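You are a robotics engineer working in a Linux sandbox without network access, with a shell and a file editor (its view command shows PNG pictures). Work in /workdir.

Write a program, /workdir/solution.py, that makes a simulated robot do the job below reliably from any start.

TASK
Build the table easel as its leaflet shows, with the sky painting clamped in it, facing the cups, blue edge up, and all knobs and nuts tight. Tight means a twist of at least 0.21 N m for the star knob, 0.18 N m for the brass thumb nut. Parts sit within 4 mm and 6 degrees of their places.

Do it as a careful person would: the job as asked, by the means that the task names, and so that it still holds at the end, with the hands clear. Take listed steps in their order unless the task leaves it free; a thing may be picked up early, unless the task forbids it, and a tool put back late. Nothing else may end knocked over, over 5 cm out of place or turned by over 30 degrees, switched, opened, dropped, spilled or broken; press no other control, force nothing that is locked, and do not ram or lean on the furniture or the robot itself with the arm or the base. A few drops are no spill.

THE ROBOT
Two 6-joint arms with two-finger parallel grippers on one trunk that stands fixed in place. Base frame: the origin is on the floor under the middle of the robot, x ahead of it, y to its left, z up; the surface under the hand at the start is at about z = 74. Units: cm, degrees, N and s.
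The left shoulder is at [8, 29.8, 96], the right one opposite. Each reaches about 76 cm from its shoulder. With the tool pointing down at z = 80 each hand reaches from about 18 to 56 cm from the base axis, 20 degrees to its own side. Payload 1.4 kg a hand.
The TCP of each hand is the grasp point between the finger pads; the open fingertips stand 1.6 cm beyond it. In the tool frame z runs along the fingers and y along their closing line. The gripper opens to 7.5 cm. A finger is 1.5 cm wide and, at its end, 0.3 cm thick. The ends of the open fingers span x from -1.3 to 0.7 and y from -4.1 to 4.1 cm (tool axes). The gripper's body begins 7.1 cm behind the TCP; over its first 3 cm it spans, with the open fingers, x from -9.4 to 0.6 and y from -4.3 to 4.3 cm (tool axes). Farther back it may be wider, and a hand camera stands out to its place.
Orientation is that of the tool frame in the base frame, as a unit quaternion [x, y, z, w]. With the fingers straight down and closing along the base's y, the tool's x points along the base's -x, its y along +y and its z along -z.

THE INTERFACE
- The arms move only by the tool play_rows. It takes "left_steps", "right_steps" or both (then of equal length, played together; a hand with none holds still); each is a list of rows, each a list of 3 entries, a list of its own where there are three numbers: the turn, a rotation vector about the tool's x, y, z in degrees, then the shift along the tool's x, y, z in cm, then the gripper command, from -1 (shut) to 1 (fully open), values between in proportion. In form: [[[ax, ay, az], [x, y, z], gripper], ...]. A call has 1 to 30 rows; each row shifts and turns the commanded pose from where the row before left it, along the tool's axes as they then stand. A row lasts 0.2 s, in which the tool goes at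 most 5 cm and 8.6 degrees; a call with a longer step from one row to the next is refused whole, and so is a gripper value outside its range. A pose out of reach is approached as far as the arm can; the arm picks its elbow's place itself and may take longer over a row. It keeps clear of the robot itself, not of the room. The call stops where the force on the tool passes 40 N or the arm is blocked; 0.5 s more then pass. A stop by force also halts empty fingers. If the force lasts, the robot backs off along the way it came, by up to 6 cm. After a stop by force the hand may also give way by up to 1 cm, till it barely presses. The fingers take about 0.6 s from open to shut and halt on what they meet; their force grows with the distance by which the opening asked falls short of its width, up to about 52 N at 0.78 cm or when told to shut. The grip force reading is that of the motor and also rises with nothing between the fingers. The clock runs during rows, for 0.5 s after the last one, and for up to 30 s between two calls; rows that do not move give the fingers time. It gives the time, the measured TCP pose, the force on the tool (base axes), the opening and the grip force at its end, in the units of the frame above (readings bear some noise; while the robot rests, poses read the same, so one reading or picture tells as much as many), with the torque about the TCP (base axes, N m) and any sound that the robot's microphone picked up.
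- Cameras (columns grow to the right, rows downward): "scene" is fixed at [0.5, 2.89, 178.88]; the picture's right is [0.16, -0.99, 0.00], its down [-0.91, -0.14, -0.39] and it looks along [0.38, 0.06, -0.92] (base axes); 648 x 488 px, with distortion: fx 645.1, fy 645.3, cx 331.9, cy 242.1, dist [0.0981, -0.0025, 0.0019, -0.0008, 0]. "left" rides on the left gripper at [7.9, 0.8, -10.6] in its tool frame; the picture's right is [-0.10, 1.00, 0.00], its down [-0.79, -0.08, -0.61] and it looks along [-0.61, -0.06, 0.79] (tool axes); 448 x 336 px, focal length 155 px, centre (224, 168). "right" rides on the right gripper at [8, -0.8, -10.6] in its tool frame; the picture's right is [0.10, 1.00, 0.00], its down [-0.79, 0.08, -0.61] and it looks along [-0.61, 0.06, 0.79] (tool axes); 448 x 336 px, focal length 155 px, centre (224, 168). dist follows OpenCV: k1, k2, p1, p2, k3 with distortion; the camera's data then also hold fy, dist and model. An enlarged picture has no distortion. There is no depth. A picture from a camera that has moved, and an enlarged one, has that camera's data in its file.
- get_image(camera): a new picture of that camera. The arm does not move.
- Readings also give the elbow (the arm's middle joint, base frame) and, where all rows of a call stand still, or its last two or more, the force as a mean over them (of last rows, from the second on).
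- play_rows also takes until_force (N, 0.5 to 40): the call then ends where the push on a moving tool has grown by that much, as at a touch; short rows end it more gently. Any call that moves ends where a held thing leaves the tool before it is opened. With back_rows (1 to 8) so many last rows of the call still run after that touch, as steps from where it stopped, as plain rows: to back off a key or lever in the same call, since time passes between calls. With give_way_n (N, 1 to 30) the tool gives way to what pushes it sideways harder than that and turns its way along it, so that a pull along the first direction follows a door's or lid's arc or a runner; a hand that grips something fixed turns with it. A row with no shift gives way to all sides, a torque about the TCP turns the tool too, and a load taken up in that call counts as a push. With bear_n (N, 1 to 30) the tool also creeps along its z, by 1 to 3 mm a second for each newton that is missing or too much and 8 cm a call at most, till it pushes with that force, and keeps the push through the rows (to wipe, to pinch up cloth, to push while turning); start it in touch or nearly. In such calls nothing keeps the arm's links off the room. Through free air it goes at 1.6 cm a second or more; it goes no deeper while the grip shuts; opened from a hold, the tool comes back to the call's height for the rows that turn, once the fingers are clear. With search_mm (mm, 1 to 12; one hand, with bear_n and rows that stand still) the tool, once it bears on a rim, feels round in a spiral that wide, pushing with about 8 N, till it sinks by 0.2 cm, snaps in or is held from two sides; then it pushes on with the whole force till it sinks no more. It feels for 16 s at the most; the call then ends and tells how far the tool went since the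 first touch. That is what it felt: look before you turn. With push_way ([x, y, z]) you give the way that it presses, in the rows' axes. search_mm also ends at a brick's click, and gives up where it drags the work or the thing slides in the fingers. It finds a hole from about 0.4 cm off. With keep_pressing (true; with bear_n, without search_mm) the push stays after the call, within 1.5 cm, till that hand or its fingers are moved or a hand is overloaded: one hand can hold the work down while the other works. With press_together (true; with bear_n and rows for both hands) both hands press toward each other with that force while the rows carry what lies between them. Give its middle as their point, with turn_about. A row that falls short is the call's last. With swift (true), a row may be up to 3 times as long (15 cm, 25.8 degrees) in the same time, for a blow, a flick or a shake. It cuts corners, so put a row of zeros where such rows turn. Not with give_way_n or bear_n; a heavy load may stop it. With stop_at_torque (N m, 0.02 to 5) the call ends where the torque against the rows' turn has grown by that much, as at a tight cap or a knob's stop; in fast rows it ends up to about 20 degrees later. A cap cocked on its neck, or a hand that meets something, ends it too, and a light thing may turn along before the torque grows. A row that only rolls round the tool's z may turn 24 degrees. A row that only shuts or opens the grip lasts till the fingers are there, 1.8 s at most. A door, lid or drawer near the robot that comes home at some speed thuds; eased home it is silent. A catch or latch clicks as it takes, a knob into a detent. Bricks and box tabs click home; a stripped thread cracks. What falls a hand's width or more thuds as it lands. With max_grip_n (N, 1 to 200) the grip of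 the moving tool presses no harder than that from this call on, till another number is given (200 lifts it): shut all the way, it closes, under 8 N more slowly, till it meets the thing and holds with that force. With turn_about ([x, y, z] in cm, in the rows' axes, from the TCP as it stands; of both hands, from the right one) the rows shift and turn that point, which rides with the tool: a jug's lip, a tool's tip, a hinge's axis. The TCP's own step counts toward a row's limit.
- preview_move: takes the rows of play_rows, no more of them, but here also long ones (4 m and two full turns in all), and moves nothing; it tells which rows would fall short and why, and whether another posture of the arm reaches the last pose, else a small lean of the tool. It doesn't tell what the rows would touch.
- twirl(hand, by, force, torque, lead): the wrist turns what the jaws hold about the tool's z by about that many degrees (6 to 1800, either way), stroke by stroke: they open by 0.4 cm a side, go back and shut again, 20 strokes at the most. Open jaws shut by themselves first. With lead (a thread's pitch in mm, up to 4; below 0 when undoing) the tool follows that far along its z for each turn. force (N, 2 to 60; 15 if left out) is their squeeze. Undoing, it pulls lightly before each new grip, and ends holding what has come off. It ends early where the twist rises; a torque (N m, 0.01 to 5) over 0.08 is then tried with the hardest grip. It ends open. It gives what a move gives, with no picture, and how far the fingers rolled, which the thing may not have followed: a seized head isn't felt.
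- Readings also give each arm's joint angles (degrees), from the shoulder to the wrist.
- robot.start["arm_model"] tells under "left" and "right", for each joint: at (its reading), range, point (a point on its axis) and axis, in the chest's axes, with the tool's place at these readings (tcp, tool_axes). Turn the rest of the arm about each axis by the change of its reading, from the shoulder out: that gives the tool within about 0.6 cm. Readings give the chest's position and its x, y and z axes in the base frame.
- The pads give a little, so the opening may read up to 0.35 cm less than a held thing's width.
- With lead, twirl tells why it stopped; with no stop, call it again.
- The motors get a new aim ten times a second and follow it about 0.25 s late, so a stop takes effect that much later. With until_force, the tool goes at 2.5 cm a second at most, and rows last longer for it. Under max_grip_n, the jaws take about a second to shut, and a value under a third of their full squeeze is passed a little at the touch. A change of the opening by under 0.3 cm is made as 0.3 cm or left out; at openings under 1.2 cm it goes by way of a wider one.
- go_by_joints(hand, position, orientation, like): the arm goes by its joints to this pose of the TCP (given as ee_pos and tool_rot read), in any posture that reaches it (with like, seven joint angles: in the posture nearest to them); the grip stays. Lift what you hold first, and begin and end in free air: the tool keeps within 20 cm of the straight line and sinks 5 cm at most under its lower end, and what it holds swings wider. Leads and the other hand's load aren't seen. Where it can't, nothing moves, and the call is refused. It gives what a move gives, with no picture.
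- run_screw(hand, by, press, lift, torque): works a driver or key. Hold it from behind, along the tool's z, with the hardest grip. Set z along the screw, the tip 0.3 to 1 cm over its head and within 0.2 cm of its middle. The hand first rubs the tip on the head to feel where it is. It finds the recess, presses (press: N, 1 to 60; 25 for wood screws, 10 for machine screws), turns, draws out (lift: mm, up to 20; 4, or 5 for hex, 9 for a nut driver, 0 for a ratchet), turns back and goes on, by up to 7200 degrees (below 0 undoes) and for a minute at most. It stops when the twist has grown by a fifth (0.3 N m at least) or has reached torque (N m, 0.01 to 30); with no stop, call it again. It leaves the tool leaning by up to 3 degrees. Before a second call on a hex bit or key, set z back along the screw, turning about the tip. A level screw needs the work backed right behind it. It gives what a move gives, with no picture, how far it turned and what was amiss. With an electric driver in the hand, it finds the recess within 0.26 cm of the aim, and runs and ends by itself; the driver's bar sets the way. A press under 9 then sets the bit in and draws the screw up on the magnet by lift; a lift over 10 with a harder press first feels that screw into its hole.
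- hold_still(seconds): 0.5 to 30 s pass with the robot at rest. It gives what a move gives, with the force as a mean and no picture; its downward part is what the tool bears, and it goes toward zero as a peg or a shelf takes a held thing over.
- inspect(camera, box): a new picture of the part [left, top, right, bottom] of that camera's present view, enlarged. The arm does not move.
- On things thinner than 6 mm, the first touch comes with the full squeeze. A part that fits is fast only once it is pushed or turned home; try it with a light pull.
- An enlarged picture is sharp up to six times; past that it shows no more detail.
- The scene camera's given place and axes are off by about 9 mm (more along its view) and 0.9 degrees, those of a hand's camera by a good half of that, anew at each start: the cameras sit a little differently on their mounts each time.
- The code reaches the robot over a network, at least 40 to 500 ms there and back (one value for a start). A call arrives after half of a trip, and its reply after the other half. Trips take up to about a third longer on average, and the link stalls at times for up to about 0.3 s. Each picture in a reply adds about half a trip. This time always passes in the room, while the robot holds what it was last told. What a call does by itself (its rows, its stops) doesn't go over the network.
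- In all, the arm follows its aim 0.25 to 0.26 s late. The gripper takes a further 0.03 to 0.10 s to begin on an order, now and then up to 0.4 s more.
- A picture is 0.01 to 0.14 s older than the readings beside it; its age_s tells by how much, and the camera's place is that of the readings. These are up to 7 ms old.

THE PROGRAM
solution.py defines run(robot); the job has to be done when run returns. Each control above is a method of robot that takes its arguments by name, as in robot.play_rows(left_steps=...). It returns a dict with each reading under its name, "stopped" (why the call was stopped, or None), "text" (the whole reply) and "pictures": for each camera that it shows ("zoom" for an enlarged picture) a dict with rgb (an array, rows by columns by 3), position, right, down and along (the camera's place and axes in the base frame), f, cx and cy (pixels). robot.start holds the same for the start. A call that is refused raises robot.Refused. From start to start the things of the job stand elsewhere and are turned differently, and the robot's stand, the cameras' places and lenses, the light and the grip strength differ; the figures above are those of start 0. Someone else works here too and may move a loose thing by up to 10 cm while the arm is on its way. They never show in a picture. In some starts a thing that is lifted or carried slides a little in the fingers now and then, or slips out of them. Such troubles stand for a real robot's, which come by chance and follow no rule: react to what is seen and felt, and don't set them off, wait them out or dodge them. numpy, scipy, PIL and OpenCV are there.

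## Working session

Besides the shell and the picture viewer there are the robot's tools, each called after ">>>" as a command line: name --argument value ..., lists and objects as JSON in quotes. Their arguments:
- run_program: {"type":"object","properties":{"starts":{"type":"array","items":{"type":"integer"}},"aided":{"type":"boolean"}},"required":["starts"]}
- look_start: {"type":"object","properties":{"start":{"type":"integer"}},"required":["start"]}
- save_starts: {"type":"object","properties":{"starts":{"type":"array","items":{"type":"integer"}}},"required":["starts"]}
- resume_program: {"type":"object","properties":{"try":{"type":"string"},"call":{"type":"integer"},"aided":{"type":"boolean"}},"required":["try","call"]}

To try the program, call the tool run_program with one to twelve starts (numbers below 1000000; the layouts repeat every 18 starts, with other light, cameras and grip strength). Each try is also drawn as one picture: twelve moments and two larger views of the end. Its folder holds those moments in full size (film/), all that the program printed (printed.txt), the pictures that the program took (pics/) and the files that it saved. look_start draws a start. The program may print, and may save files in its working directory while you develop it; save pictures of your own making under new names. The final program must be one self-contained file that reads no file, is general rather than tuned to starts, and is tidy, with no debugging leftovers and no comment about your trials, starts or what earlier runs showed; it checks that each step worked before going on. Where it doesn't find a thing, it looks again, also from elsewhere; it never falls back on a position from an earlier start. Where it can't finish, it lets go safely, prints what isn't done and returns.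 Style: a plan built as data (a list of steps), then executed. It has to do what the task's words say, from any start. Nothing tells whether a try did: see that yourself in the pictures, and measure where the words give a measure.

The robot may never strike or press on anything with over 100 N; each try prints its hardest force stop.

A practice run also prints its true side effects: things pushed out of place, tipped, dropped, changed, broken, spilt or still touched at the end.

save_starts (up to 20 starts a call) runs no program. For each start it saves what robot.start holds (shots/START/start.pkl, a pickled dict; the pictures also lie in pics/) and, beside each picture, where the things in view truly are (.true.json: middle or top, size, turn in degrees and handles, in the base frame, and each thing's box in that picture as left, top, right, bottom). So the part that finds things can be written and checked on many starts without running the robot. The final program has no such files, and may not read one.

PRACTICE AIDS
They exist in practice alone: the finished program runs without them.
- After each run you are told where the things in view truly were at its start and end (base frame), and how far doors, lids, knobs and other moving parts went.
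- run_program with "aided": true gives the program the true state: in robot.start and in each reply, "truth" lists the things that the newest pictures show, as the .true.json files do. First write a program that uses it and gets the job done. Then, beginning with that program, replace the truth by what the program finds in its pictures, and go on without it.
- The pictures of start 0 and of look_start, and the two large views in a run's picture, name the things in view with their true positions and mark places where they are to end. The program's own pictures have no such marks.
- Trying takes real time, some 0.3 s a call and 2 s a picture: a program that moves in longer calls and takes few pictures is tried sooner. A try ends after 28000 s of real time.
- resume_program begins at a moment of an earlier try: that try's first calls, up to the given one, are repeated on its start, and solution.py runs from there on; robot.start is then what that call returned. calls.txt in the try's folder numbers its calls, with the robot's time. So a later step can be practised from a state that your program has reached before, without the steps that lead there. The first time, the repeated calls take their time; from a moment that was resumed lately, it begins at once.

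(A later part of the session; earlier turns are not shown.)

```bash
cd /workdir && wc -l src/*.py && cat src/k_carry.py
```

```text
   156 src/a_geom.py
   142 src/b_shape.py
    88 src/c_parts.py
   225 src/d_view.py
   178 src/e_arm.py
    79 src/f_plan.py
   188 src/g_find.py
   269 src/h_shop.py
   149 src/i_scout.py
   177 src/j_grasp.py
   357 src/k_carry.py
   490 src/l_build.py
    55 src/z_run.py
  2553 total


# ---------------------------------------------------------------- picking up, carrying and putting down

RELAY = {kind: 11.0 for kind in HANDLING} | {"peg": 15.0, "painting": 20.0}
HOOK, MIDWAY, ARMS_LENGTH, MARGINS = 0.45, 40.0, 64.5, (2.2, 1.0)
LAYINGS = {kind: [turn(Z, yaw) @ REST[kind] for yaw in range(0, 360 // len(handling.turns), 15)] for kind, handling in HANDLING.items()}
LAYINGS["upright"] = [turn(Z, yaw) @ REST["upright"] for yaw in range(0, 360, 15)]
LAYINGS["peg"] += [turn(Z, yaw) @ STANCES["peg"][1][1] for yaw in range(0, 360, 45)]
# The painting may be taken askew: the closing fingers turn it, holder and all, into line with themselves.
SKEWS = {"painting": (0, -10, 10, -18, 18)}
FIRM = Body("table", None, np.eye(4))
APRON = Shape().box(both(14), (-10, 8), (0, 30))


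def close_up(part):
    """What to enlarge when looking at a part: nothing for a big one."""
    return reach_of(part) if is_small(part) else None


def ghost(kind, T):
    """A part where it is yet to come."""
    return Body(kind, SHAPES[kind], T, FIRM)


def any_hold(arms, kind):
    return {(arm, held): Option(0.0, arm, held, None) for arm in arms for held in HANDLING[kind].grasps}


class Carrier(Scout):
    """Moves the parts about on the table."""

    def __init__(self, robot):
        super().__init__(robot)
        self.misses = collections.Counter()

    def fixed_things(self, but=()):
        return [thing for thing in self.things if not any(body in but or body.kind == "tool" for body in thing.chain())] + self.fixtures

    def ghosts(self, part, T):
        """A part with all that it bears, as they would stand with the part at T."""
        return [ghost(thing.kind, T @ inv(part.T) @ thing.T) for thing in self.things if part in thing.chain()]

    def loose(self, kind):
        return [thing for thing in self.things if thing.kind == kind and thing.parent is None]

    def picks(self, part, obstacles):
        """The ways to take hold of a part, or the one way in which it is held."""
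        for arm in self.arms:
            if arm.load is part:
                return {(arm, arm.grasp): Option(0.0, arm, arm.grasp, None)}
        obstacles = [body for body in obstacles if part not in body.chain()]
        slide = [shift(overhang(part), 0, height) for height in (4.5, 0.4) if overhang(part)]
        if slide and clearance(apply(slide[1] @ part.T, part.shape.cloud(1.0)), [body for body in obstacles if body.kind in HANDLING], floor=0) < 0.3:
            return {}
        offsets = np.array(slide + [over(part, lift[2, 3]) for lift in LIFT])
        found = [option._replace(cost=option.cost + abs(skew) / 2.5 + 2.5 * self.misses[part, key] ** 2) for skew in SKEWS.get(part.kind, (0,))
                 for key, option in options(self.arms, part.kind, part.T, offsets, obstacles, skew).items()]
        return {(option.arm, option.grasp): option for option in sorted(found, key=lambda option: -option.cost)}

    def free_spots(self, part, poses, obstacles, margin):
        """Which of the poses keep the part on the table and leave the margin between it and the obstacles."""
        P = ((poses[:, None, :3, :3] @ part.shape.cloud(2.0)[:, :, None])[..., 0] + poses[:, None, :3, 3]).reshape(-1, 3)
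        return ((distances(P, obstacles) > margin) & self.clutter.bears(P)).reshape(len(poses), -1).all(1)

    def plan_relay(self, part, puts, now, then, spared=(), stand=None, margin=MARGINS[0]):
        """The cost, pick and put of a move on the table after which the part can be taken with a grasp of puts.

        It is to be out of the way of the spared options, and of the easel where that stands or is to stand."""
        now, then = ([body for body in bodies if body is self.holder or part not in body.chain()] for bodies in (now, then))
        picks, best = self.picks(part, now), (math.inf, None, None)
        if not picks or not puts:
            return best
        spots = np.array([on_table(x, y, 0) @ T for x in range(21, 58, 3) for y in range(-39, 52, 3) for T in LAYINGS[part.kind]])
        eases = {key: key[1].cost + ease(*key, part.kind, spots, LIFT[::2]).min(1) for key in {**picks, **puts}}
        gives, takes = (np.array([option.cost + eases[key] for key, option in found.items()]) for found in (picks, puts))
        costs = gives.min(0) + takes.min(0) + np.linalg.norm(spots[:, :3, 3] - part.T[:3, 3], axis=1) / 40
        order = np.argsort(costs)[:np.isfinite(costs).sum()]
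        if len(order):
            apron = Body("room", APRON, self.base.T if stand is None else stand)
            order = order[self.free_spots(part, spots[order], list({*now, *then, apron}), margin)]
        order = (k for k in order[:600] if all(option.room(self.ghosts(part, spots[k])) > 1.5 for option in spared))
        for k in itertools.islice(order, 80):
            if costs[k] > best[0] - 1:
                break
            give, take = list(picks)[gives[:, k].argmin()], list(puts)[takes[:, k].argmin()]
            put = best_turn(*give, part.kind, spots[k], LIFT, now)
            cost = picks[give].cost + give[1].cost + put.cost + puts[take].cost + take[1].cost
            if cost < best[0]:
                best = min(best, (cost + best_turn(*take, part.kind, spots[k], LIFT, then).cost, picks[give], put), key=lambda item: item[0])
        return best

    def clasp(self, arm, part, held):
        for gap in [held.width - 0.9] * (held in BY_SOCKET) + [0]:
            self.open(arm, gap, max_grip_n=HANDLING[part.kind].squeeze)
            if abs(arm.gap - held.width + 0.1) > 0.45:
                self.open(arm, held.opening)
                self.withdraw(arm)
                raise Trouble("the fingers did not close on the %s" % part.kind)
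        self.taken_from[part] = part.T
        part.parent, part.local, arm.load, arm.grasp, arm.taken_by = arm.tool, inv(held.pose), part, held, held
        self.doubt.reset(part, IN_HAND)
        if self.holder.parent is part:
            self.holder.attach(None)
            self.taken_from[part] = self.holder.local = shift(*part.T[:2, 3], TABLE + HOLDER_FLOOR) @ turn(Z, heading(part.T))

    def release(self, arm, parent, T, doubt):
        part = arm.load
        self.open(arm, min(arm.grasp.opening, arm.grasp.width + 1.3))
        arm.load, part.parent = None, parent
        part.place(T)
        self.doubt.reset(part, doubt)

    def withdraw(self, arm, far=4.0):
        """Draw the open hand off along the freest line."""
        T, best = arm.tool.T, (-math.inf, None)
        for way in (Z, -T[:3, 2], unit(Z - T[:3, 2]), -unit(T[:3, 2] * (1, 1, 0))):
            qs = np.array([arm.joints_for(shift(*(way * d)) @ T, 1) for d in np.linspace(0, far, 5)[1:]])
            if slack(qs).min() > 0:
                rooms = [arm.room([q], arm.gap, self.obstacles(arm), floor=TABLE - 1) for q in qs]
                best = max(best, (min(rooms) + 0.2 * rooms[-1], tuple(way)))
        if best[1] is None or self.glide(arm, shift(*(far * np.array(best[1]))) @ T):
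            raise Trouble("the %s hand can't draw back" % arm.side)

    def draw_off(self, arm, gap):
        """Draw the hand back till its fingers could go to this gap and meet nothing."""
        for _ in range(3):
            if min(arm.room([arm.q], width, self.obstacles(arm)) for width in np.linspace(arm.gap, gap, 4)) < 0.7:
                self.withdraw(arm, 2.5)

    def spread(self, arm, gap):
        """Make an arm ready for work, with the fingers set to this gap."""
        self.draw_off(arm, gap)
        self.park(self.other(arm))
        before = arm.gap
        self.open(arm, gap)
        if abs(arm.gap - gap) > 0.5:
            self.open(arm, before)
            self.withdraw(arm)
            raise Trouble("something is in the %s fingers' way" % arm.side)

    def close_in(self, arm, goal, look, close, looks=2):
        """Bring the tool to the pose that goal() tells, till a look confirms it."""
        for _ in range(looks):
            self.settle(arm, goal(), close=close)
            look()
            far, angle = gap_between(arm.tool.T, goal())
            note("align", fmt(inv(goal()) @ arm.tool.T))
            if far < close and angle < 6 * close:
                return
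        self.settle(arm, goal(), close=close)

    def eye_up(self, arm, part):
        """Look at a part that is to be picked up; one that seems to have been moved is to be sought properly."""
        before = part.T
        views = self.look(arm, close_up(part), part, afar=box_corners(*both(7, arm.tool.T[:3, 3])) if self.other(arm).watching else None)
        if gap_between(before, part.T)[0] > 1.2 or not (is_small(part) or part in self.unmoved or self.confirmed(views, part, True) > 0.62):
            raise Lost(part)

    def dip(self, arm, part, G, above):
        """Lower the tool to G on a part, one fingertip into a socket; if that lands on the rim, try beside."""
        for aside in (0, 0.2, -0.2, 0.35, -0.35):
            T = part.T @ shift(y=aside) @ G
            if aside:
                self.settle(arm, over(part, above) @ T, close=0.18)
            self.feed(arm, lambda height: over(part, height) @ T, above, 0, 12)
            if self.reply[arm.side + "_wrist_force"][2] < 14:
                return
            self.glide(arm, over(part, above) @ T)
        raise Trouble("the finger does not find the %s's socket" % part.kind)

    def pick(self, part, option):
        arm, held = option.arm, option.grasp
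        if arm.load is part:
            return
        G = inv(part.T) @ option.pose @ held.pose
        try:
            self.spread(arm, held.opening + 1.2 * (part.kind in SKEWS))
            self.travel(arm, over(part, LIFT[0, 2, 3]) @ part.T @ G)
            if overhang(part) and (part.T @ G)[0, 3] < FRONT + 5:
                self.watch(arm, (part.T @ G)[:3, 3])
            self.eye_up(arm, part)
            above = np.clip(part.bounds()[1][2] + (0.8 if part.kind == "peg" else 0.4) - apply(part.T @ G, TIPS)[:, 2].min(), 1.4, 3.0)
            self.close_in(arm, lambda: over(part, above) @ part.T @ G, lambda: self.eye_up(arm, part), 0.18, 1 + (held in BY_SOCKET))
            if held in BY_SOCKET:
                self.dip(arm, part, G, above)
            else:
                self.settle(arm, part.T @ G, 0.6, 0.12, 0.65)
            slide = overhang(part)
            self.clasp(arm, part, held)
        except Trouble as trouble:
            self.misses[part, (arm, held)] += not isinstance(trouble, Lost)
            raise
        if slide:
            self.glide(arm, shift(slide + 0.2, 0, 0.4) @ arm.tool.T, 0.5)
        self.glide(arm, LIFT[0] @ arm.tool.T)
        arm.travelled = True
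        self.look(arm, close_up(part))
        self.park(self.other(arm))
        note("lifted", fmt(held.pose @ part.local))

    def feed(self, arm, goal, start, end, rows, wiggle=(0, 0, 0)):
        """Carry the held part, or the tool, from goal(start) to goal(end), trembling, and wiggled along its x and y and about its z."""
        steps, G = np.arange(1, rows + 1), inv(arm.load.local) if arm.load else np.eye(4)
        sizes = np.minimum(1, np.minimum(steps, rows - steps) / 3)
        asides = wiggle * sizes[:, None] * np.sin(steps[:, None] * np.pi / (3, 7, 4))
        aims = [self.reading_for(arm, goal(start + (end - start) * min(1, k / (rows - 2))) @ shift(x, y) @ turn(Z, yaw) @ G)
                for k, (x, y, yaw) in zip(steps, asides)]
        return self.play(arm, self.shaken(arm, aims, 0.8 * sizes))

    def put_down(self, arm, T):
        part = arm.load
        self.travel(arm, LIFT[0] @ T @ inv(part.local))
        self.close_in(arm, lambda: shift(z=1.0) @ T @ inv(part.local), lambda: self.look(arm, close_up(part)), 0.25)
        self.feed(arm, lambda height: shift(z=height) @ T, 1.0, -0.15, 8)
        self.release(arm, None, T, LYING * (1.5, 0.3, 0.3))
        self.withdraw(arm)
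        self.look(arm, close_up(part), part)

    def shift_part(self, part, pick, put):
        note("shift", part.kind, pick.arm.side, which(pick.grasp), fmt(put.pose))
        self.pick(part, pick)
        self.put_down(pick.arm, put.pose)

    def plan_stow(self, part, spared, stand=None, puts=None, ghosts=()):
        """The pick and put that take a part out of the way, to where it can be picked up again: for the puts, if it may be."""
        things = self.fixed_things()
        for wish, margin in itertools.product((puts, any_hold(self.arms, part.kind)), MARGINS):
            _, pick, put = self.plan_relay(part, wish, things, [*things, *ghosts], spared, stand, margin)
            if pick:
                break
        return pick, put

    def empty_hands(self, but=None):
        """Put down what is still held from a try that was broken off; a part of this kind may stay in the hand if it is big."""
        for arm in self.arms:
            if arm.load and (arm.load.kind != but or is_small(arm.load)):
                put = self.plan_stow(arm.load, [])[1]
                if put is None:
                    arm.grasp, arm.load.local = arm.taken_by, inv(arm.taken_by.pose)
                    put = self.plan_stow(arm.load, [])[1]
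                if put:
                    self.put_down(arm, put.pose)
                elif arm.load.kind != but:
                    raise Trouble("there is no place to put the %s down" % arm.load.kind)

    def make_way(self, part, wish, site, base_too=False):
        """Stow, off the site, one of the fewest loose parts without which wish(obstacles) has options; tells whether it did."""
        def cheapest(but):
            return sorted(filter(None, wish(self.fixed_things(but + [part]))), key=lambda option: option.cost)[:2]

        blockers = [thing for thing in self.things if thing.parent is None and thing is not part and (base_too or thing is not self.base)]
        found = cheapest(blockers)
        if not found:
            return False
        for other in sorted(blockers, key=lambda thing: -np.linalg.norm((thing.T - part.T)[:3, 3])):
            fewer = [thing for thing in blockers if thing is not other]
            still = cheapest(fewer)
            if still:
                blockers, found = fewer, still
        for other in blockers:
            pick, put = self.plan_stow(other, found, site)
            if pick:
                self.shift_part(other, pick, put)
                return True
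        return False

    def touch(self, part, option, normal, moves):
        """Set shut fingertips on a part, and move them by the steps given."""
        arm, T = option.arm, option.pose
        note("touch", part.kind, arm.side, fmt(T), np.round(moves, 1).tolist())
        G, root = inv(part.T) @ T, part.chain()[-1]
        self.spread(arm, 0.0)
        self.travel(arm, hover(T, normal))
        self.look(arm, close_up(part), root)
        self.close_in(arm, lambda: shift(*(0.8 * normal)) @ part.T @ G, lambda: self.look(arm, close_up(part), root), 0.15, 1)
        T = part.T @ G
        for move in moves:
            self.glide(arm, shift(*move) @ T, 0.3)
        self.glide(arm, hover(arm.tool.T, normal))

    def plan_drag(self, part, others):
        """How a fingertip over its edge can draw a part out from the stand, or in from afar: the options in turn, and the move."""
        lo, hi = part.bounds()
        top, behind = np.r_[(lo + hi)[:2] / 2, hi[2] - HOOK], np.arange(0, 15, 0.1)
        firm = [body for body in others if body is not self.fixtures[0]]
        for way in (turn(Z, 180 * (top[0] > MIDWAY) + angle)[:3, 0] for angle in (0, 15, -15, 30, -30) if part.kind != "painting"):
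            for far in (3.5, 4.5, 6):
                poses = np.array([shift(*(way * far * s)) @ part.T for s in (0.6, 0.9, 1.0)])
                if self.free_spots(part, poses, firm, 0.4).all() and options(self.arms, part.kind, poses[1], LIFT, others):
                    edge = behind[part.shape.distance(apply(inv(part.T), top - behind[:, None] * way)) < 0.01].max()
                    move, points = (far + 1) * way, [top - (edge + past) * way for past in (0.8, 1.2)]
                    touch = best_touch(self.arms, points, Z, [0 * move, move], others, part, 0.1)
                    if touch:
                        return [touch, touch._replace(pose=shift(*move) @ touch.pose)], move
                    break
        return [], None

    def plan_sweep(self, part, others):
        """How the side of the held rail can sweep a small part toward a shoulder: the options in turn, and the move."""
        def remoteness(move):
            return max(ARMS_LENGTH, min(np.linalg.norm((part.T[:3, 3] + move - shoulder(arm.side))[:2]) for arm in self.arms))

        moves = sorted((turn(Z, angle)[:3, 0] * far for angle in range(80, 286, 5) for far in (5, 7, 9, 11)),
                       key=lambda move: remoteness(move) + np.linalg.norm(move) / 20)
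        for bar in self.loose("rail"):
            picks, rest = self.picks(bar, others + [part]), [body for body in others if body is not bar]
            # The map of the clutter errs on the safe side; to get a part away from it, the rail may start within its fringe.
            cramped = not self.free_spots(part, part.T[None], self.fixtures[1:], 3.4)[0]
            for start, gain in [(rest, 0.5)] + cramped * [([body for body in rest if body.kind != "clutter"], -0.5)]:
                for move, end in itertools.product([move for move in moves if remoteness(move) < remoteness(0) - gain], (-5.2, 5.2)):
                    offsets = np.array([LIFT[0], np.eye(4), shift(*(3.5 * unit(move))), shift(*(move + 0.4 * unit(move)))])
                    T = on_table(*part.T[:2, 3], math.degrees(math.atan2(move[1], move[0])) + 90)
                    T = T @ shift(end, part.shape.corners[:, 0].max() + 1.6, 0.3)
                    if (self.free_spots(part, offsets[2:] @ part.T, others, 1.5).all() and self.free_spots(bar, T[None], start, 0.4).all()
                            and self.free_spots(bar, offsets[2:] @ T, rest, 0.4).all()):
                        _, pick, put = best_pair(picks, options(self.arms, "rail", T, offsets, rest))
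                        if pick:
                            return [pick, put], offsets[-1, :3, 3]
        return [], None

    def sweep(self, part, pick, put, move):
        """Take the rail, sweep a part along with it, and lay the rail back."""
        def tool(offset):
            return shift(*offset) @ pose(put.pose[:3, :3], part.T[:3, 3] + beside) @ inv(bar.local)

        arm, bar, beside = pick.arm, self.loose("rail")[0], (put.pose - part.T)[:3, 3]
        note("sweep", part.kind, arm.side, which(pick.grasp), fmt(put.pose), move.round(1))
        self.pick(bar, pick)
        self.travel(arm, tool(3 * Z + 4 * unit(beside - (beside @ unit(move)) * unit(move))))
        self.look(arm, reach_of(part, 5), part)
        self.close_in(arm, lambda: tool(1.7 * Z), lambda: self.look(arm, reach_of(part, 5), part), 0.15)
        self.settle(arm, tool(0 * Z), close=0.15)
        self.glide(arm, tool(move), 0.4)
        self.glide(arm, tool(0.93 * move + 4.5 * Z))
        self.shoved(part, move)
        self.put_down(arm, pick.pose)

    def shoved(self, part, move):
        part.local = shift(*(move - 0.6 * unit(move))) @ part.local
        self.doubt.reset(part, LYING * (8, 1.0, 1.0))

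    def free_up(self, part, base_too=False):
        """Do something for a part that no hand can pick up: move another aside, or draw it over the table. Tells whether it did."""
        plan = self.plan_sweep if part.T[0, 3] > MIDWAY and is_small(part) else self.plan_drag
        site = on_table(*part.T[:2, 3], 90)
        steps, move = plan(part, self.fixed_things([part]))
        if not steps:
            return (self.make_way(part, lambda others: self.picks(part, others).values(), site, base_too)
                    or self.make_way(part, lambda others: plan(part, others)[0], site, base_too))
        if plan == self.plan_drag:
            self.touch(part, steps[0], Z, [0 * move, move])
            self.shoved(part, move)
        else:
            self.sweep(part, *steps, move)
        self.find_again(part)
        return True
```

```bash
cd /workdir && cat src/j_grasp.py
```

```text
# ---------------------------------------------------------------- choosing how to hold a part

class Grasp:
    """The tool in a part's axes, the part's width between the pads, the opening to come with, and a cost."""

    def __init__(self, pose, width, opening, cost):
        self.pose, self.width, self.opening, self.cost = pose, width, opening, cost

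    def but_at(self, pose):
        return Grasp(pose, self.width, self.opening, self.cost)


def pinch(point, pitch, level, depth=0.7):
    """The tool with the point between its pads, depth beyond the TCP, raised or lowered till the fingers reach the level."""
    G = tool_at(point, 0, pitch) @ shift(-0.1, 0, -depth)
    return shift(z=level - apply(G, FINGERS[1].corners)[:, 2].min()) @ G


def across(width, opening, places, level, pitches, extra=0):
    """Grasps across a part that lies along x, from both of its ends' sides; the first place and pitch are the best."""
    return [Grasp(turn(Z, yaw) @ pinch((x, 0, 0), pitch, level), width, opening,
                  extra + abs(x - places[0]) / 4 + abs(pitch - pitches[0]) / 30)
            for yaw in (0, 180) for x in places for pitch in pitches]


def about(width, opening, level, pitches, extra=0):
    """Grasps of a round part; the first pitch is the best."""
    return [Grasp(pinch((0, 0, 0), pitch, level), width, opening, extra + abs(pitch - pitches[0]) / 20) for pitch in pitches]


def moved(T, grasps):
    return [held.but_at(T @ held.pose) for held in grasps]


def turns(step):
    return np.array([turn(Z, angle) for angle in range(0, 360, step)])


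ROUND, TWO_WAYS, ONE_WAY = turns(15), turns(180), turns(360)
LAID = turn(X, 90) @ turn(Z, 90)
BY_SOCKET = [Grasp(shift(x=k * 8.97) @ turn(Z, 90) @ pinch((0.02, 0, 0), pitch, BEAM - 0.8 - pitch / 60, 1.4), 6.07, 7.5, 3 - pitch / 5)
             for k in (-1, 1) for pitch in (-10, -14, -18, -24)]
Handling = collections.namedtuple("Handling", "turns squeeze grasps")
HANDLING = {
    "base": Handling(ONE_WAY, 200, moved(shift(0, STUD_Y, BOARD), across(4, 5.6, (0,), 0.6, (0, 15, -15, 30)))),
    "beam": Handling(TWO_WAYS, 200, across(4, 5.0, (0,), 1.4, (0, 15, 30, -15))[:4] + BY_SOCKET),
    "knob": Handling(ROUND, 200, about(3.05, 4.4, 0.25, (0, 15, 30, 45, -15))),
    "upright": Handling(TWO_WAYS, 200, [Grasp(LAID @ pinch((z, 0, 0), pitch, -0.55), 1.8, 2.6, abs(z - 9) / 3 + abs(pitch + 20) / 15)
                                       for z in (9, 11, 13) for pitch in (-30, -20, -12, 0)]),
    "peg": Handling(ROUND, 200, about(1.4, 2.8, 3.05, (-30, -42, -20, -10, 0, 15, 30, 45))
                    + moved(LAID @ turn(Z, 180), across(1.4, 2.8, (-3.9,), -0.5, (46, 35, 20, 0, -20), 4)[:5])),
    "ledge": Handling(ONE_WAY, 200, across(5.6, 6.8, (-8.9,), 0.2, (47, 43, 51)) + across(5.6, 6.8, (0, -4), 0.3, (0, 20, -20))),
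    "painting": Handling(ONE_WAY, 200, across(1.8, 3.4, (0, -4), 11.2, (20, 32, 45)) + across(1.8, 3.4, (-7.5,), 11.0, (45, 60, 75), 2)),
    "clamp": Handling(ONE_WAY, 200, across(5.8, 7.0, (0, -3, -5.5, 3), 0.3, (15, 0, 30, 45))),
    "rail": Handling(TWO_WAYS, 200, across(2.4, 3.8, (0, -2.5, 2.5, -5, 5), 0.2, (15, 0, 30, 45))[:20]),
    "nut": Handling(ROUND, 200, about(2.6, 4.0, 0.3, (25, 35, 45, 12, 0, -15))),
    "cup": Handling(ROUND, 25, about(4.2, 5.8, 1.6, (30, 42, 50, 15, 0, -15, -30))),
}
NUDGE, YIELDING = 0.9, ("beam", "upright", "ledge", "clamp", "rail", "knob", "nut", "cup")
LIFT = np.array([shift(z=height) for height in (4.5, 2, 0)])


def over(part, height):
    """The offset from which a hand comes down on a part: at a slant, close to the robot's stand."""
    return shift(0.3 * height * (part.bounds()[0][0] < FRONT + 1.5), 0, height)


def overhang(part):
    """How far a part has to slide out from under the stand before it can be lifted."""
    return max(0.0, FRONT + 0.6 - part.bounds()[0][0])


class Option(collections.namedtuple("Option", "cost arm grasp pose")):
    """A part at a pose, held by an arm with a grasp."""

    def room(self, obstacles):
        qs = [self.arm.joints_for(lift @ self.pose @ self.grasp.pose, 1) for lift in LIFT[::2]]
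        return self.arm.room(qs, self.grasp.opening, obstacles, floor=0, own=False)


def strain(arm, tools):
    """How hard runs of tool poses (along the last axis but two) are on the arm; infinite where it can't do them."""
    q = inverse(arm.side, tools)
    lens = (tools @ arm.camera.local[:, 3])[..., :3]
    barred = (STAND.distance(lens.reshape(-1, 3)).reshape(lens.shape[:-1]) < 1.5) | (lens[..., 2] < TABLE + 1.2)
    least = np.where(barred, -1, slack(q)).min(-1)
    beneath = ((lens[..., 0] < FRONT + 2.5) & (lens[..., 2] < 82)).any(-1)
    return np.where(least < 0, np.inf, np.maximum(0, 30 - least) ** 2 / 120 + np.abs(q[..., -1, 4:]) @ (1 / 90, 1 / 200) + 8 * beneath)


def ease(arm, held, kind, poses, offsets):
    """The cost of this grasp for each of the part's poses and each of its like turns, obstacles aside."""
    tools = offsets @ (poses[..., None, :, :] @ HANDLING[kind].turns @ held.pose)[..., None, :, :]
    lowest = tools[..., 2, :] @ np.array([(x, y, z, 1) for x, _, z in TIPS for y in both(held.opening / 2)]).T
    return np.where(lowest.min((-1, -2)) < TABLE - 0.1, np.inf, strain(arm, tools))


def only_nudges(arm, qs, gap, obstacles):
    """Whether the fingertips go free, so that their sloping backs at most edge a loose part aside."""
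    firm = [body for body in obstacles if body.parent or body.kind not in YIELDING]
    tips = np.vstack([cloud[cloud[:, 2] > 0.8] + (0, way * gap / 2, 0) for way, cloud in FINGER_CLOUDS.items()])
    tips = np.vstack([apply(arm.tool_of(links(arm.side, q)), tips) for q in qs])
    return clearance(tips, obstacles, floor=0) > 0.15 and arm.room(qs, gap, firm, floor=TABLE - 0.6) > 0


def screened(eye, point, obstacles):
    """Whether a part hides what lies round the point from the eye."""
    point = point + 1.2 * unit(eye - point)
    near = [body for body in obstacles if body.kind in HANDLING and np.linalg.norm(body.T[:3, 3] - point) < 25]
    return any(body.shape.hides(apply(inv(body.T), eye), apply(inv(body.T), [point]), -0.3)[0] for body in near)


def best_turn(arm, held, kind, T, offsets, obstacles):
    """The best of the like turns of a part at T for this grasp, with the hand going through the offsets."""
    best, costs = Option(math.inf, arm, held, None), ease(arm, held, kind, T, offsets)
    for k in np.argsort(costs):
        if costs[k] >= best.cost:
            break
        qs = [arm.joints_for(offset @ T @ HANDLING[kind].turns[k] @ held.pose, 1) for offset in offsets]
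        if slack(np.array(qs)).min() < 2:
            continue
        room = arm.room(qs[-1:], held.opening, obstacles, floor=TABLE - 0.6)
        if room > -NUDGE:
            room = min(room, arm.room(qs[:-1], held.opening, obstacles, floor=TABLE - 0.6))
        cost = costs[k] + 4 * max(0, 0.7 - room) + (22 * max(0, 1 - arm.room(qs[::len(qs) - 1], held.opening, [], floor=0)) ** 2 if room < 1 else 0)
        if cost < best.cost and HANDLING[kind].turns is ROUND:
            eye = (offsets[-2] @ T @ ROUND[k] @ held.pose @ arm.camera.local)[:3, 3]
            cost += 6 * screened(eye, apply(T, (0, 0, SHAPES[kind].corners[:, 2].max())), obstacles)
        if cost < best.cost and (room > 0 or room > -NUDGE and only_nudges(arm, qs, held.opening, obstacles)):
            best = Option(cost, arm, held, T @ HANDLING[kind].turns[k])
    return best


def options(arms, kind, T, offsets, obstacles, skew=0):
    """For each arm and grasp that can serve, the best way to hold a part at T; skew: once it is turned so about the grasp."""
    found = (best_turn(arm, held, kind, T @ turn(Z, skew, held.pose[:3, 3]), offsets, obstacles) for arm in arms
             for held in HANDLING[kind].grasps + [arm.grasp] * (arm.load is not None and arm.load.kind == kind))
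    return {(option.arm, option.grasp): option for option in found if option.pose is not None}


def best_pair(picks, puts):
    """The cost, pick and put of the best grasp that serves at both ends."""
    pairs = [(picks[key].cost + puts[key].cost + key[1].cost, picks[key], puts[key]) for key in picks if key in puts]
    return min(pairs, key=lambda pair: pair[0], default=(math.inf, None, None))


FINGERTIP = Grasp(np.eye(4), 0, 0, 0)
TIPS = np.array([(0.68, 0, 1.55), (-0.35, 0, 1.4)])
TOUCHES = np.array([tool_at((0, 0, 0), yaw, pitch) @ turn(Z, roll) for pitch in (0, 12, 25, 33, 40, 46, 52, 60, 70)
                    for yaw in range(0, 360, 15 if pitch else 360) for roll in range(0, 360, 30 if pitch else 15)])


def hover(T, normal):
    return shift(*(1.5 * normal)) @ T @ shift(z=-2)


def best_touch(arms, points, normal, moves, obstacles, part=None, dent=0.4):
    """The option for setting shut fingertips on one of these points and going through the moves, denting no part deeper."""
    tips = TIPS @ TOUCHES[:, :3, :3].transpose(0, 2, 1)
    tips = tips[np.arange(len(tips)), (tips @ normal).argmin(1)]
    tools = np.array([shift(*(point - tip)) @ R for point in points for R, tip in zip(TOUCHES, tips)])
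    slants = np.degrees(np.arccos(np.clip(-tools[:, :3, 2] @ normal, -1, 1)))
    runs = np.stack([hover(tools, normal)] + [shift(*move) @ tools for move in moves] + [hover(shift(*moves[-1]) @ tools, normal)], 1)
    costs = np.array([strain(arm, runs) + np.where(slants < 66, slants / 15, np.inf) for arm in arms])
    rough = np.vstack([HAND_SHAPE.corners[:8], FINGERS[-1].corners[8:], FINGERS[1].corners[8:]])
    for k in np.flatnonzero(np.isfinite(costs).any(0)):
        if clearance(np.vstack([apply(T, rough) for T in runs[k, 1:-1]]), obstacles) < 0.4:
            costs[:, k] = np.inf
    for i, k in np.argwhere(np.isfinite(costs))[np.argsort(costs[np.isfinite(costs)])][:400]:
        arm = arms[i]
        qs = np.array([arm.joints_for(T, 1) for T in runs[k]])
        if slack(qs).min() > 1.5 and arm.room(qs, 0, obstacles) > 0.2:
            if part is None or arm.room([arm.joints_for(shift(*(dent * normal)) @ tools[k])], 0, [part]) > 0:
                return Option(costs[i, k], arm, FINGERTIP, tools[k])
    return None
```

```bash
cd /workdir && sed -n 1,215p src/l_build.py
```

```text
# ---------------------------------------------------------------- putting the easel together

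# A seat: the part's pose in the base's axes, the way out, how far out the part first meets its mate, how far it is
# pushed at the first try, how far out it stays till it is screwed down, and the uprights that it hangs on.
Seat = collections.namedtuple("Seat", "kind pose way depth bite rest posts")
FOOT = BOARD + BEAM - SOCKET
PEG_Z = FOOT + CROSS_HOLE
LEDGE_Z = PEG_Z + 0.7
CANVAS_Z = LEDGE_Z + LEDGE
CLAMP_Z = CANVAS_Z + 12.3
RAIL_Z = FOOT + POST_TOP
TIP_Z = FOOT + POST_TIP
SEATS = {"foot beam": Seat("beam", shift(0, STUD_Y, BOARD), Z, STUD_TOP - BOARD, 0.8, 0, ()),
         "ledge": Seat("ledge", shift(0, STUD_Y - LEDGE_Y, LEDGE_Z), Z, TIP_Z - LEDGE_Z, 3.6, 0, (-1, 1)),
         "painting": Seat("painting", shift(0, STUD_Y - 1.85, CANVAS_Z), Z, 1.8, 0.8, 0, (-1, 1)),
         "top clamp": Seat("clamp", shift(0, STUD_Y - CLAMP_Y, CLAMP_Z), Z, TIP_Z - CLAMP_Z, 4.0, 0, (-1, 1)),
         "head rail": Seat("rail", shift(0, STUD_Y, RAIL_Z), Z, TIP_Z - RAIL_Z, 0.8, 0, (-1, 1))}
for hand, sign in (("left", -1), ("right", 1)):
    SEATS |= {hand + " knob": Seat("knob", shift(sign * STUD_X, STUD_Y, BOARD + BEAM), Z, STUD_TOP - BOARD - BEAM, 0.95, 0.75, ()),
              hand + " upright": Seat("upright", shift(sign * POST_X, STUD_Y, FOOT), Z, SOCKET, 0.8, 0, ()),
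              hand + " peg": Seat("peg", shift(sign * POST_X, STUD_Y + PEG_SHANK - 0.9, PEG_Z) @ turn(X, 90), -Y, PEG_SHANK, 0.8, 0, (sign,)),
              hand + " nut": Seat("nut", shift(sign * POST_X, STUD_Y, RAIL_Z + 1.2), Z, TIP_Z - RAIL_Z - 1.08, 0.72, 0.6, (sign,)),
              hand + " cup": Seat("cup", shift(sign * WELL_X, WELL_Y, BOARD - WELL_DEPTH), Z, WELL_DEPTH, 0.8, 0, ())}
POSTS = {-1: "left upright", 1: "right upright"}
# Where to try for the way in, toward the shoulder and sideways.
TRIALS = np.array([(0, 0), (0.1, 0), (0, 0), (0.03, 0.1), (0.03, -0.1), (-0.1, 0), (0.14, 0.1), (0.14, -0.1), (0.2, 0),
                   (-0.08, 0.12), (-0.08, -0.12), (0, 0.2), (0, -0.2), (-0.2, 0)])
MOUTH = {"knob": 3.0, "nut": 2.5, "peg": 2.5, "upright": 3.0, "cup": 3.5}
WIGGLES = {"peg": (0.25, 0.15, 0), "upright": (0.05, 0.05, 1.5)}
SINKS = {"upright": 2.0}
SHORT = {"upright": 0.18, "nut": 0.22, "cup": 0.08}
STRETCH = {"nut": (2, 1)}
STANDOFF = collections.defaultdict(lambda: np.zeros(3), painting=-2.5 * Y)
WATCHED = ("upright", "peg", "cup", "nut")
PLAIN = {"nut": 0.65, "knob": 0.52}
PRESS = {"ledge": [(x, -2.3, 3.97) for x in (0, -3, 3)], "clamp": [(0, CLAMP_Y, 2.3)], "cup": [apply(T, (2.1, 0, 3.4)) for T in ROUND[::2]]}
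HOPELESS = 80.0
TWIST = {"knob": 0.27, "nut": 0.25}
SWAYING = ("upright", "peg", "ledge", "painting", "clamp", "rail", "nut")


def along(seat, far):
    """How far a part may be off along its way into the seat."""
    return far * np.r_[0, 0, 0, seat.way][:, None]


def way_in(seat, base):
    """The offsets through which a part comes to its seat."""
    outs = np.outer(np.linspace(seat.depth + 1.2, seat.rest, 3 + int(seat.depth / 5)), seat.way)
    outs[0] += STANDOFF[seat.kind]
    return np.array([shift(*(base[:3, :3] @ out)) for out in outs])


class Builder(Carrier):
    """Sets the parts into their seats."""

    def __init__(self, robot):
        super().__init__(robot)
        self.seated = {}

    def site(self, seat, out=0.0):
        """Where the seat's part belongs when it is this far out of its seat, going by how its bearers truly stand."""
        T = shift(*(seat.way * out)) @ seat.pose
        if seat.kind == "upright":
            return self.base.T @ shift(*(self.seated["foot beam"].local - SEATS["foot beam"].pose)[:2, 3]) @ T
        height = min(T[2, 3] - FOOT, POST_TIP)
        posts = [(k, self.seated[POSTS[k]]) for k in seat.posts if POSTS[k] in self.seated]
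        if posts:
            off = np.array([apply(post.local, (0, 0, height)) - (k * POST_X, STUD_Y, FOOT + height) for k, post in posts])
            yaw = math.degrees((off[1, 1] - off[0, 1]) / (2 * POST_X)) if len(off) == 2 else wrap(heading(posts[0][1].local), 180)
            T = shift(*off.mean(0)) @ turn(Z, yaw, (np.mean(seat.posts) * POST_X, STUD_Y, 0)) @ T
        return self.base.T @ T

    def out_of(self, seat, part):
        return float((inv(self.base.T)[:3, :3] @ (part.T - self.site(seat))[:3, 3]) @ seat.way)

    def puts(self, seat, obstacles):
        return options(self.arms, seat.kind, self.site(seat), way_in(seat, self.base.T), obstacles)

    def fallen(self, part):
        if part not in self.seated.values():
            return super().fallen(part)
        part.attach(self.base)
        raise Trouble("the fingers slid off the %s" % part.kind)

    def look(self, *where, **how):
        views = super().look(*where, **how)
        for name in POSTS.values():
            if name in self.seated:
                self.seek(views, self.seated[name], play((1.5, 1.5, 0)), least=0.65)
        return views

    def jolt(self, size=1.0):
        """The easel may have slid, and its uprights swayed with all that they bear, under a touch."""
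        self.doubt.widen(self.base, size * LYING * (1.5, 0.4, 0.4))
        sway, size = {}, min(size, 1)
        for thing in self.seated.values():
            if thing.kind in SWAYING:
                height, post = thing.local[2, 3] - FOOT, thing.kind == "upright"
                sway[thing] = size * math.radians(0.7) * np.array([(1, 0), (0, post), (0, 0), (0, height), (-height, 0), (0, 0)])
                own = play((0.5, 0.5, 0.3)) * (0.3 if "top clamp" in self.seated else 1) if post else play((0.6, 0.3, 0.2), 0.03)
                self.doubt.widen(thing, size * own)
        self.doubt.widen_together(sway)

    # -- making room

    def fitting(self, seats):
        """For each seat, the tool poses of each grasp (in the base's axes) with which the hand has room on the easel."""
        ghosts, fits = self.ghosts(self.base, np.eye(4)), []
        for seat in seats:
            handling, fit = HANDLING[seat.kind], {}
            for held in handling.grasps:
                points, pad = self.arms[0].outline(held.opening)
                runs = way_in(seat, np.eye(4)) @ seat.pose @ handling.turns[:, None] @ held.pose
                fit[held] = runs[[clearance(np.vstack([apply(T, points) for T in run]), ghosts, np.tile(pad, len(run)), -0.6) > 0
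                                  for run in runs]][:, [0, -1]]
            fits.append({held: runs for held, runs in fit.items() if len(runs)})
            ghosts.append(ghost(seat.kind, seat.pose))
        return fits

    def plan_place(self, seats, stuck):
        """The pick and put that stand the easel best for the work that is left, and the puts of the loose parts in the way there."""
        parts = {kind: iter(self.loose(kind)) for kind in HANDLING}
        parts = [next(parts[seat.kind]) for seat in seats]
        picks = [self.picks(part, parts + self.fixtures) for part in parts]
        here, holds = self.base.T, self.picks(self.base, self.fixed_things())
        shut_in = [part for part in parts if not self.picks(part, self.fixed_things())]
        spots = np.array([on_table(x, y, yaw) for x in range(32, 45, 2) for y in range(-8, 27, 2) for yaw in range(-130, -49, 10)])
        spots = np.r_[[here], spots[self.free_spots(self.base, spots, self.fixtures, 1.5)]]
        crowd = np.array([~self.free_spots(self.base, spots, [part], 1.5) for part in parts]).T & (np.arange(len(spots)) > 0)[:, None]
        moves = 5 + crowd @ [RELAY[part.kind] + 30 * (not found) for part, found in zip(parts, picks)]
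        totals = moves + 2 * np.min([np.full(len(spots), np.inf)] + [ease(*key, "base", spots, LIFT)[:, 0] for key in holds], 0)
        totals[0] = moves[0] = 0
        awkward = 1.5 * np.maximum(0, spots[:, 0, 3] - 41) + 10 * np.maximum(0, -spots[:, 0, 0] - 0.2)
        totals, moves = totals + awkward, moves + awkward

        def fetching(seat, key, found, ghosts=()):
            free = key in found and (not ghosts or found[key].room(ghosts) > 0.5)
            handed_over = seat.kind in ("ledge", "upright") and not any(arm is key[0] for arm, _ in found)
            return key[1].cost + min(found[key].cost if free else math.inf, RELAY[seat.kind] + 20 * handed_over)

        for seat, found, fit in zip(seats, picks, self.fitting(seats)):
            totals += np.min([np.full(len(spots), HOPELESS)] + [fetching(seat, (arm, held), found) + strain(arm, spots[:, None, None] @ runs).min(1)
                                                                for arm in self.arms for held, runs in fit.items()], 0)
        best = (math.inf, (None, None), {})
        for _ in range(25):
            k = totals.argmin()
            if totals[k] > best[0] - 3:
                break
            ghosts, wishes = self.ghosts(self.base, spots[k]), {}
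            cut_off = [bool(k and found) and all(option.room(ghosts) < 0.5 for option in found.values()) for found in picks]
            blockers = list(itertools.compress(parts, crowd[k] | cut_off))
            others = [part for part in parts if part not in blockers]
            cost, *move = best_pair(holds, options(self.arms, "base", spots[k], LIFT, others + self.fixtures)) if k else (0, None, None)
            cost += moves[k] + sum(20 * (part in shut_in) + HOPELESS * (part in stuck) for part in blockers)
            for seat, part, found in zip(seats, parts, picks):
                if cost < best[0]:
                    others = [other for other in others if other is not part]
                    puts = options(self.arms, seat.kind, spots[k] @ seat.pose, way_in(seat, spots[k]), others + ghosts + self.fixtures)
                    cost += min([HOPELESS] + [put.cost + fetching(seat, key, found, ghosts) for key, put in puts.items()])
                    ghosts.append(ghost(seat.kind, spots[k] @ seat.pose))
                    wishes[part] = puts
            note("place", fmt(spots[k]), round(totals[k], 1), round(cost, 1), [part.kind for part in blockers])
            if cost < best[0] and all(part in shut_in or self.plan_stow(part, move, spots[k], ghosts=ghosts[:-len(seats)])[0]
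                                      for part in blockers):
                best = (cost, move, {part: wishes[part] for part in blockers})
            totals[np.r_[k == 0, np.abs(spots[1:] - spots[k])[:, :2].max(1) @ (10, 0, 0, 1) < 3]] = np.inf
        return best[1:]

    def gather(self):
        """Bring the parts that lie under the stand or too far off to where a hand can take them."""
        self.empty_hands()
        for part in self.parts:
            for _ in range(8):
                farther = Body(part.kind, part.shape, shift(0.7 * (part.T[0, 3] > MIDWAY and not is_small(part))) @ part.T)
                if part.parent or self.picks(farther, self.fixtures) or not self.free_up(part):
                    break

    def face_easel(self, names):
        """Stand the easel where the hands can get at these seats."""
        self.empty_hands()
        stuck = []
        for last in (False, False, False, True):
            move, blockers = self.plan_place([SEATS[name] for name in names], stuck)
            shut_in = [part for part in blockers if part not in stuck and not self.picks(part, self.fixed_things())]
            if last or not shut_in:
                break
            if not self.free_up(shut_in[0], True):
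                stuck.append(shut_in[0])
        for part, puts in blockers.items():
            pick, put = self.plan_stow(part, move, move[1].pose, puts, self.ghosts(self.base, move[1].pose))
            if pick:
                self.shift_part(part, pick, put)
            elif not self.free_spots(self.base, move[1].pose[None], [part], 0.5)[0]:
                raise Trouble("the %s can't be moved out of the easel's way" % part.kind)
        if move[0]:
            self.shift_part(self.base, *move)

    def lay_ready(self, names):
        """Lay out afresh those parts that could not go straight from where they lie into these seats."""
        self.empty_hands()
        parts, ghosts, used, spared = {kind: iter(self.loose(kind)) for kind in HANDLING}, [], [], []
        for seat in (SEATS[name] for name in names):
            part = next(parts[seat.kind])
            for _ in range(3):
                now, then = self.fixed_things(), self.fixed_things(used + [part]) + ghosts
                puts, later = self.puts(seat, then), self.picks(part, then)
                direct = best_pair(later, puts)[0]
                if direct < RELAY[seat.kind]:
                    break
                cost, pick, put = self.plan_relay(part, puts, now, then, spared)
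                if not (pick or later):
                    cost, pick, put = self.plan_relay(part, any_hold(self.arms, seat.kind), now, then, spared, margin=MARGINS[1])
```

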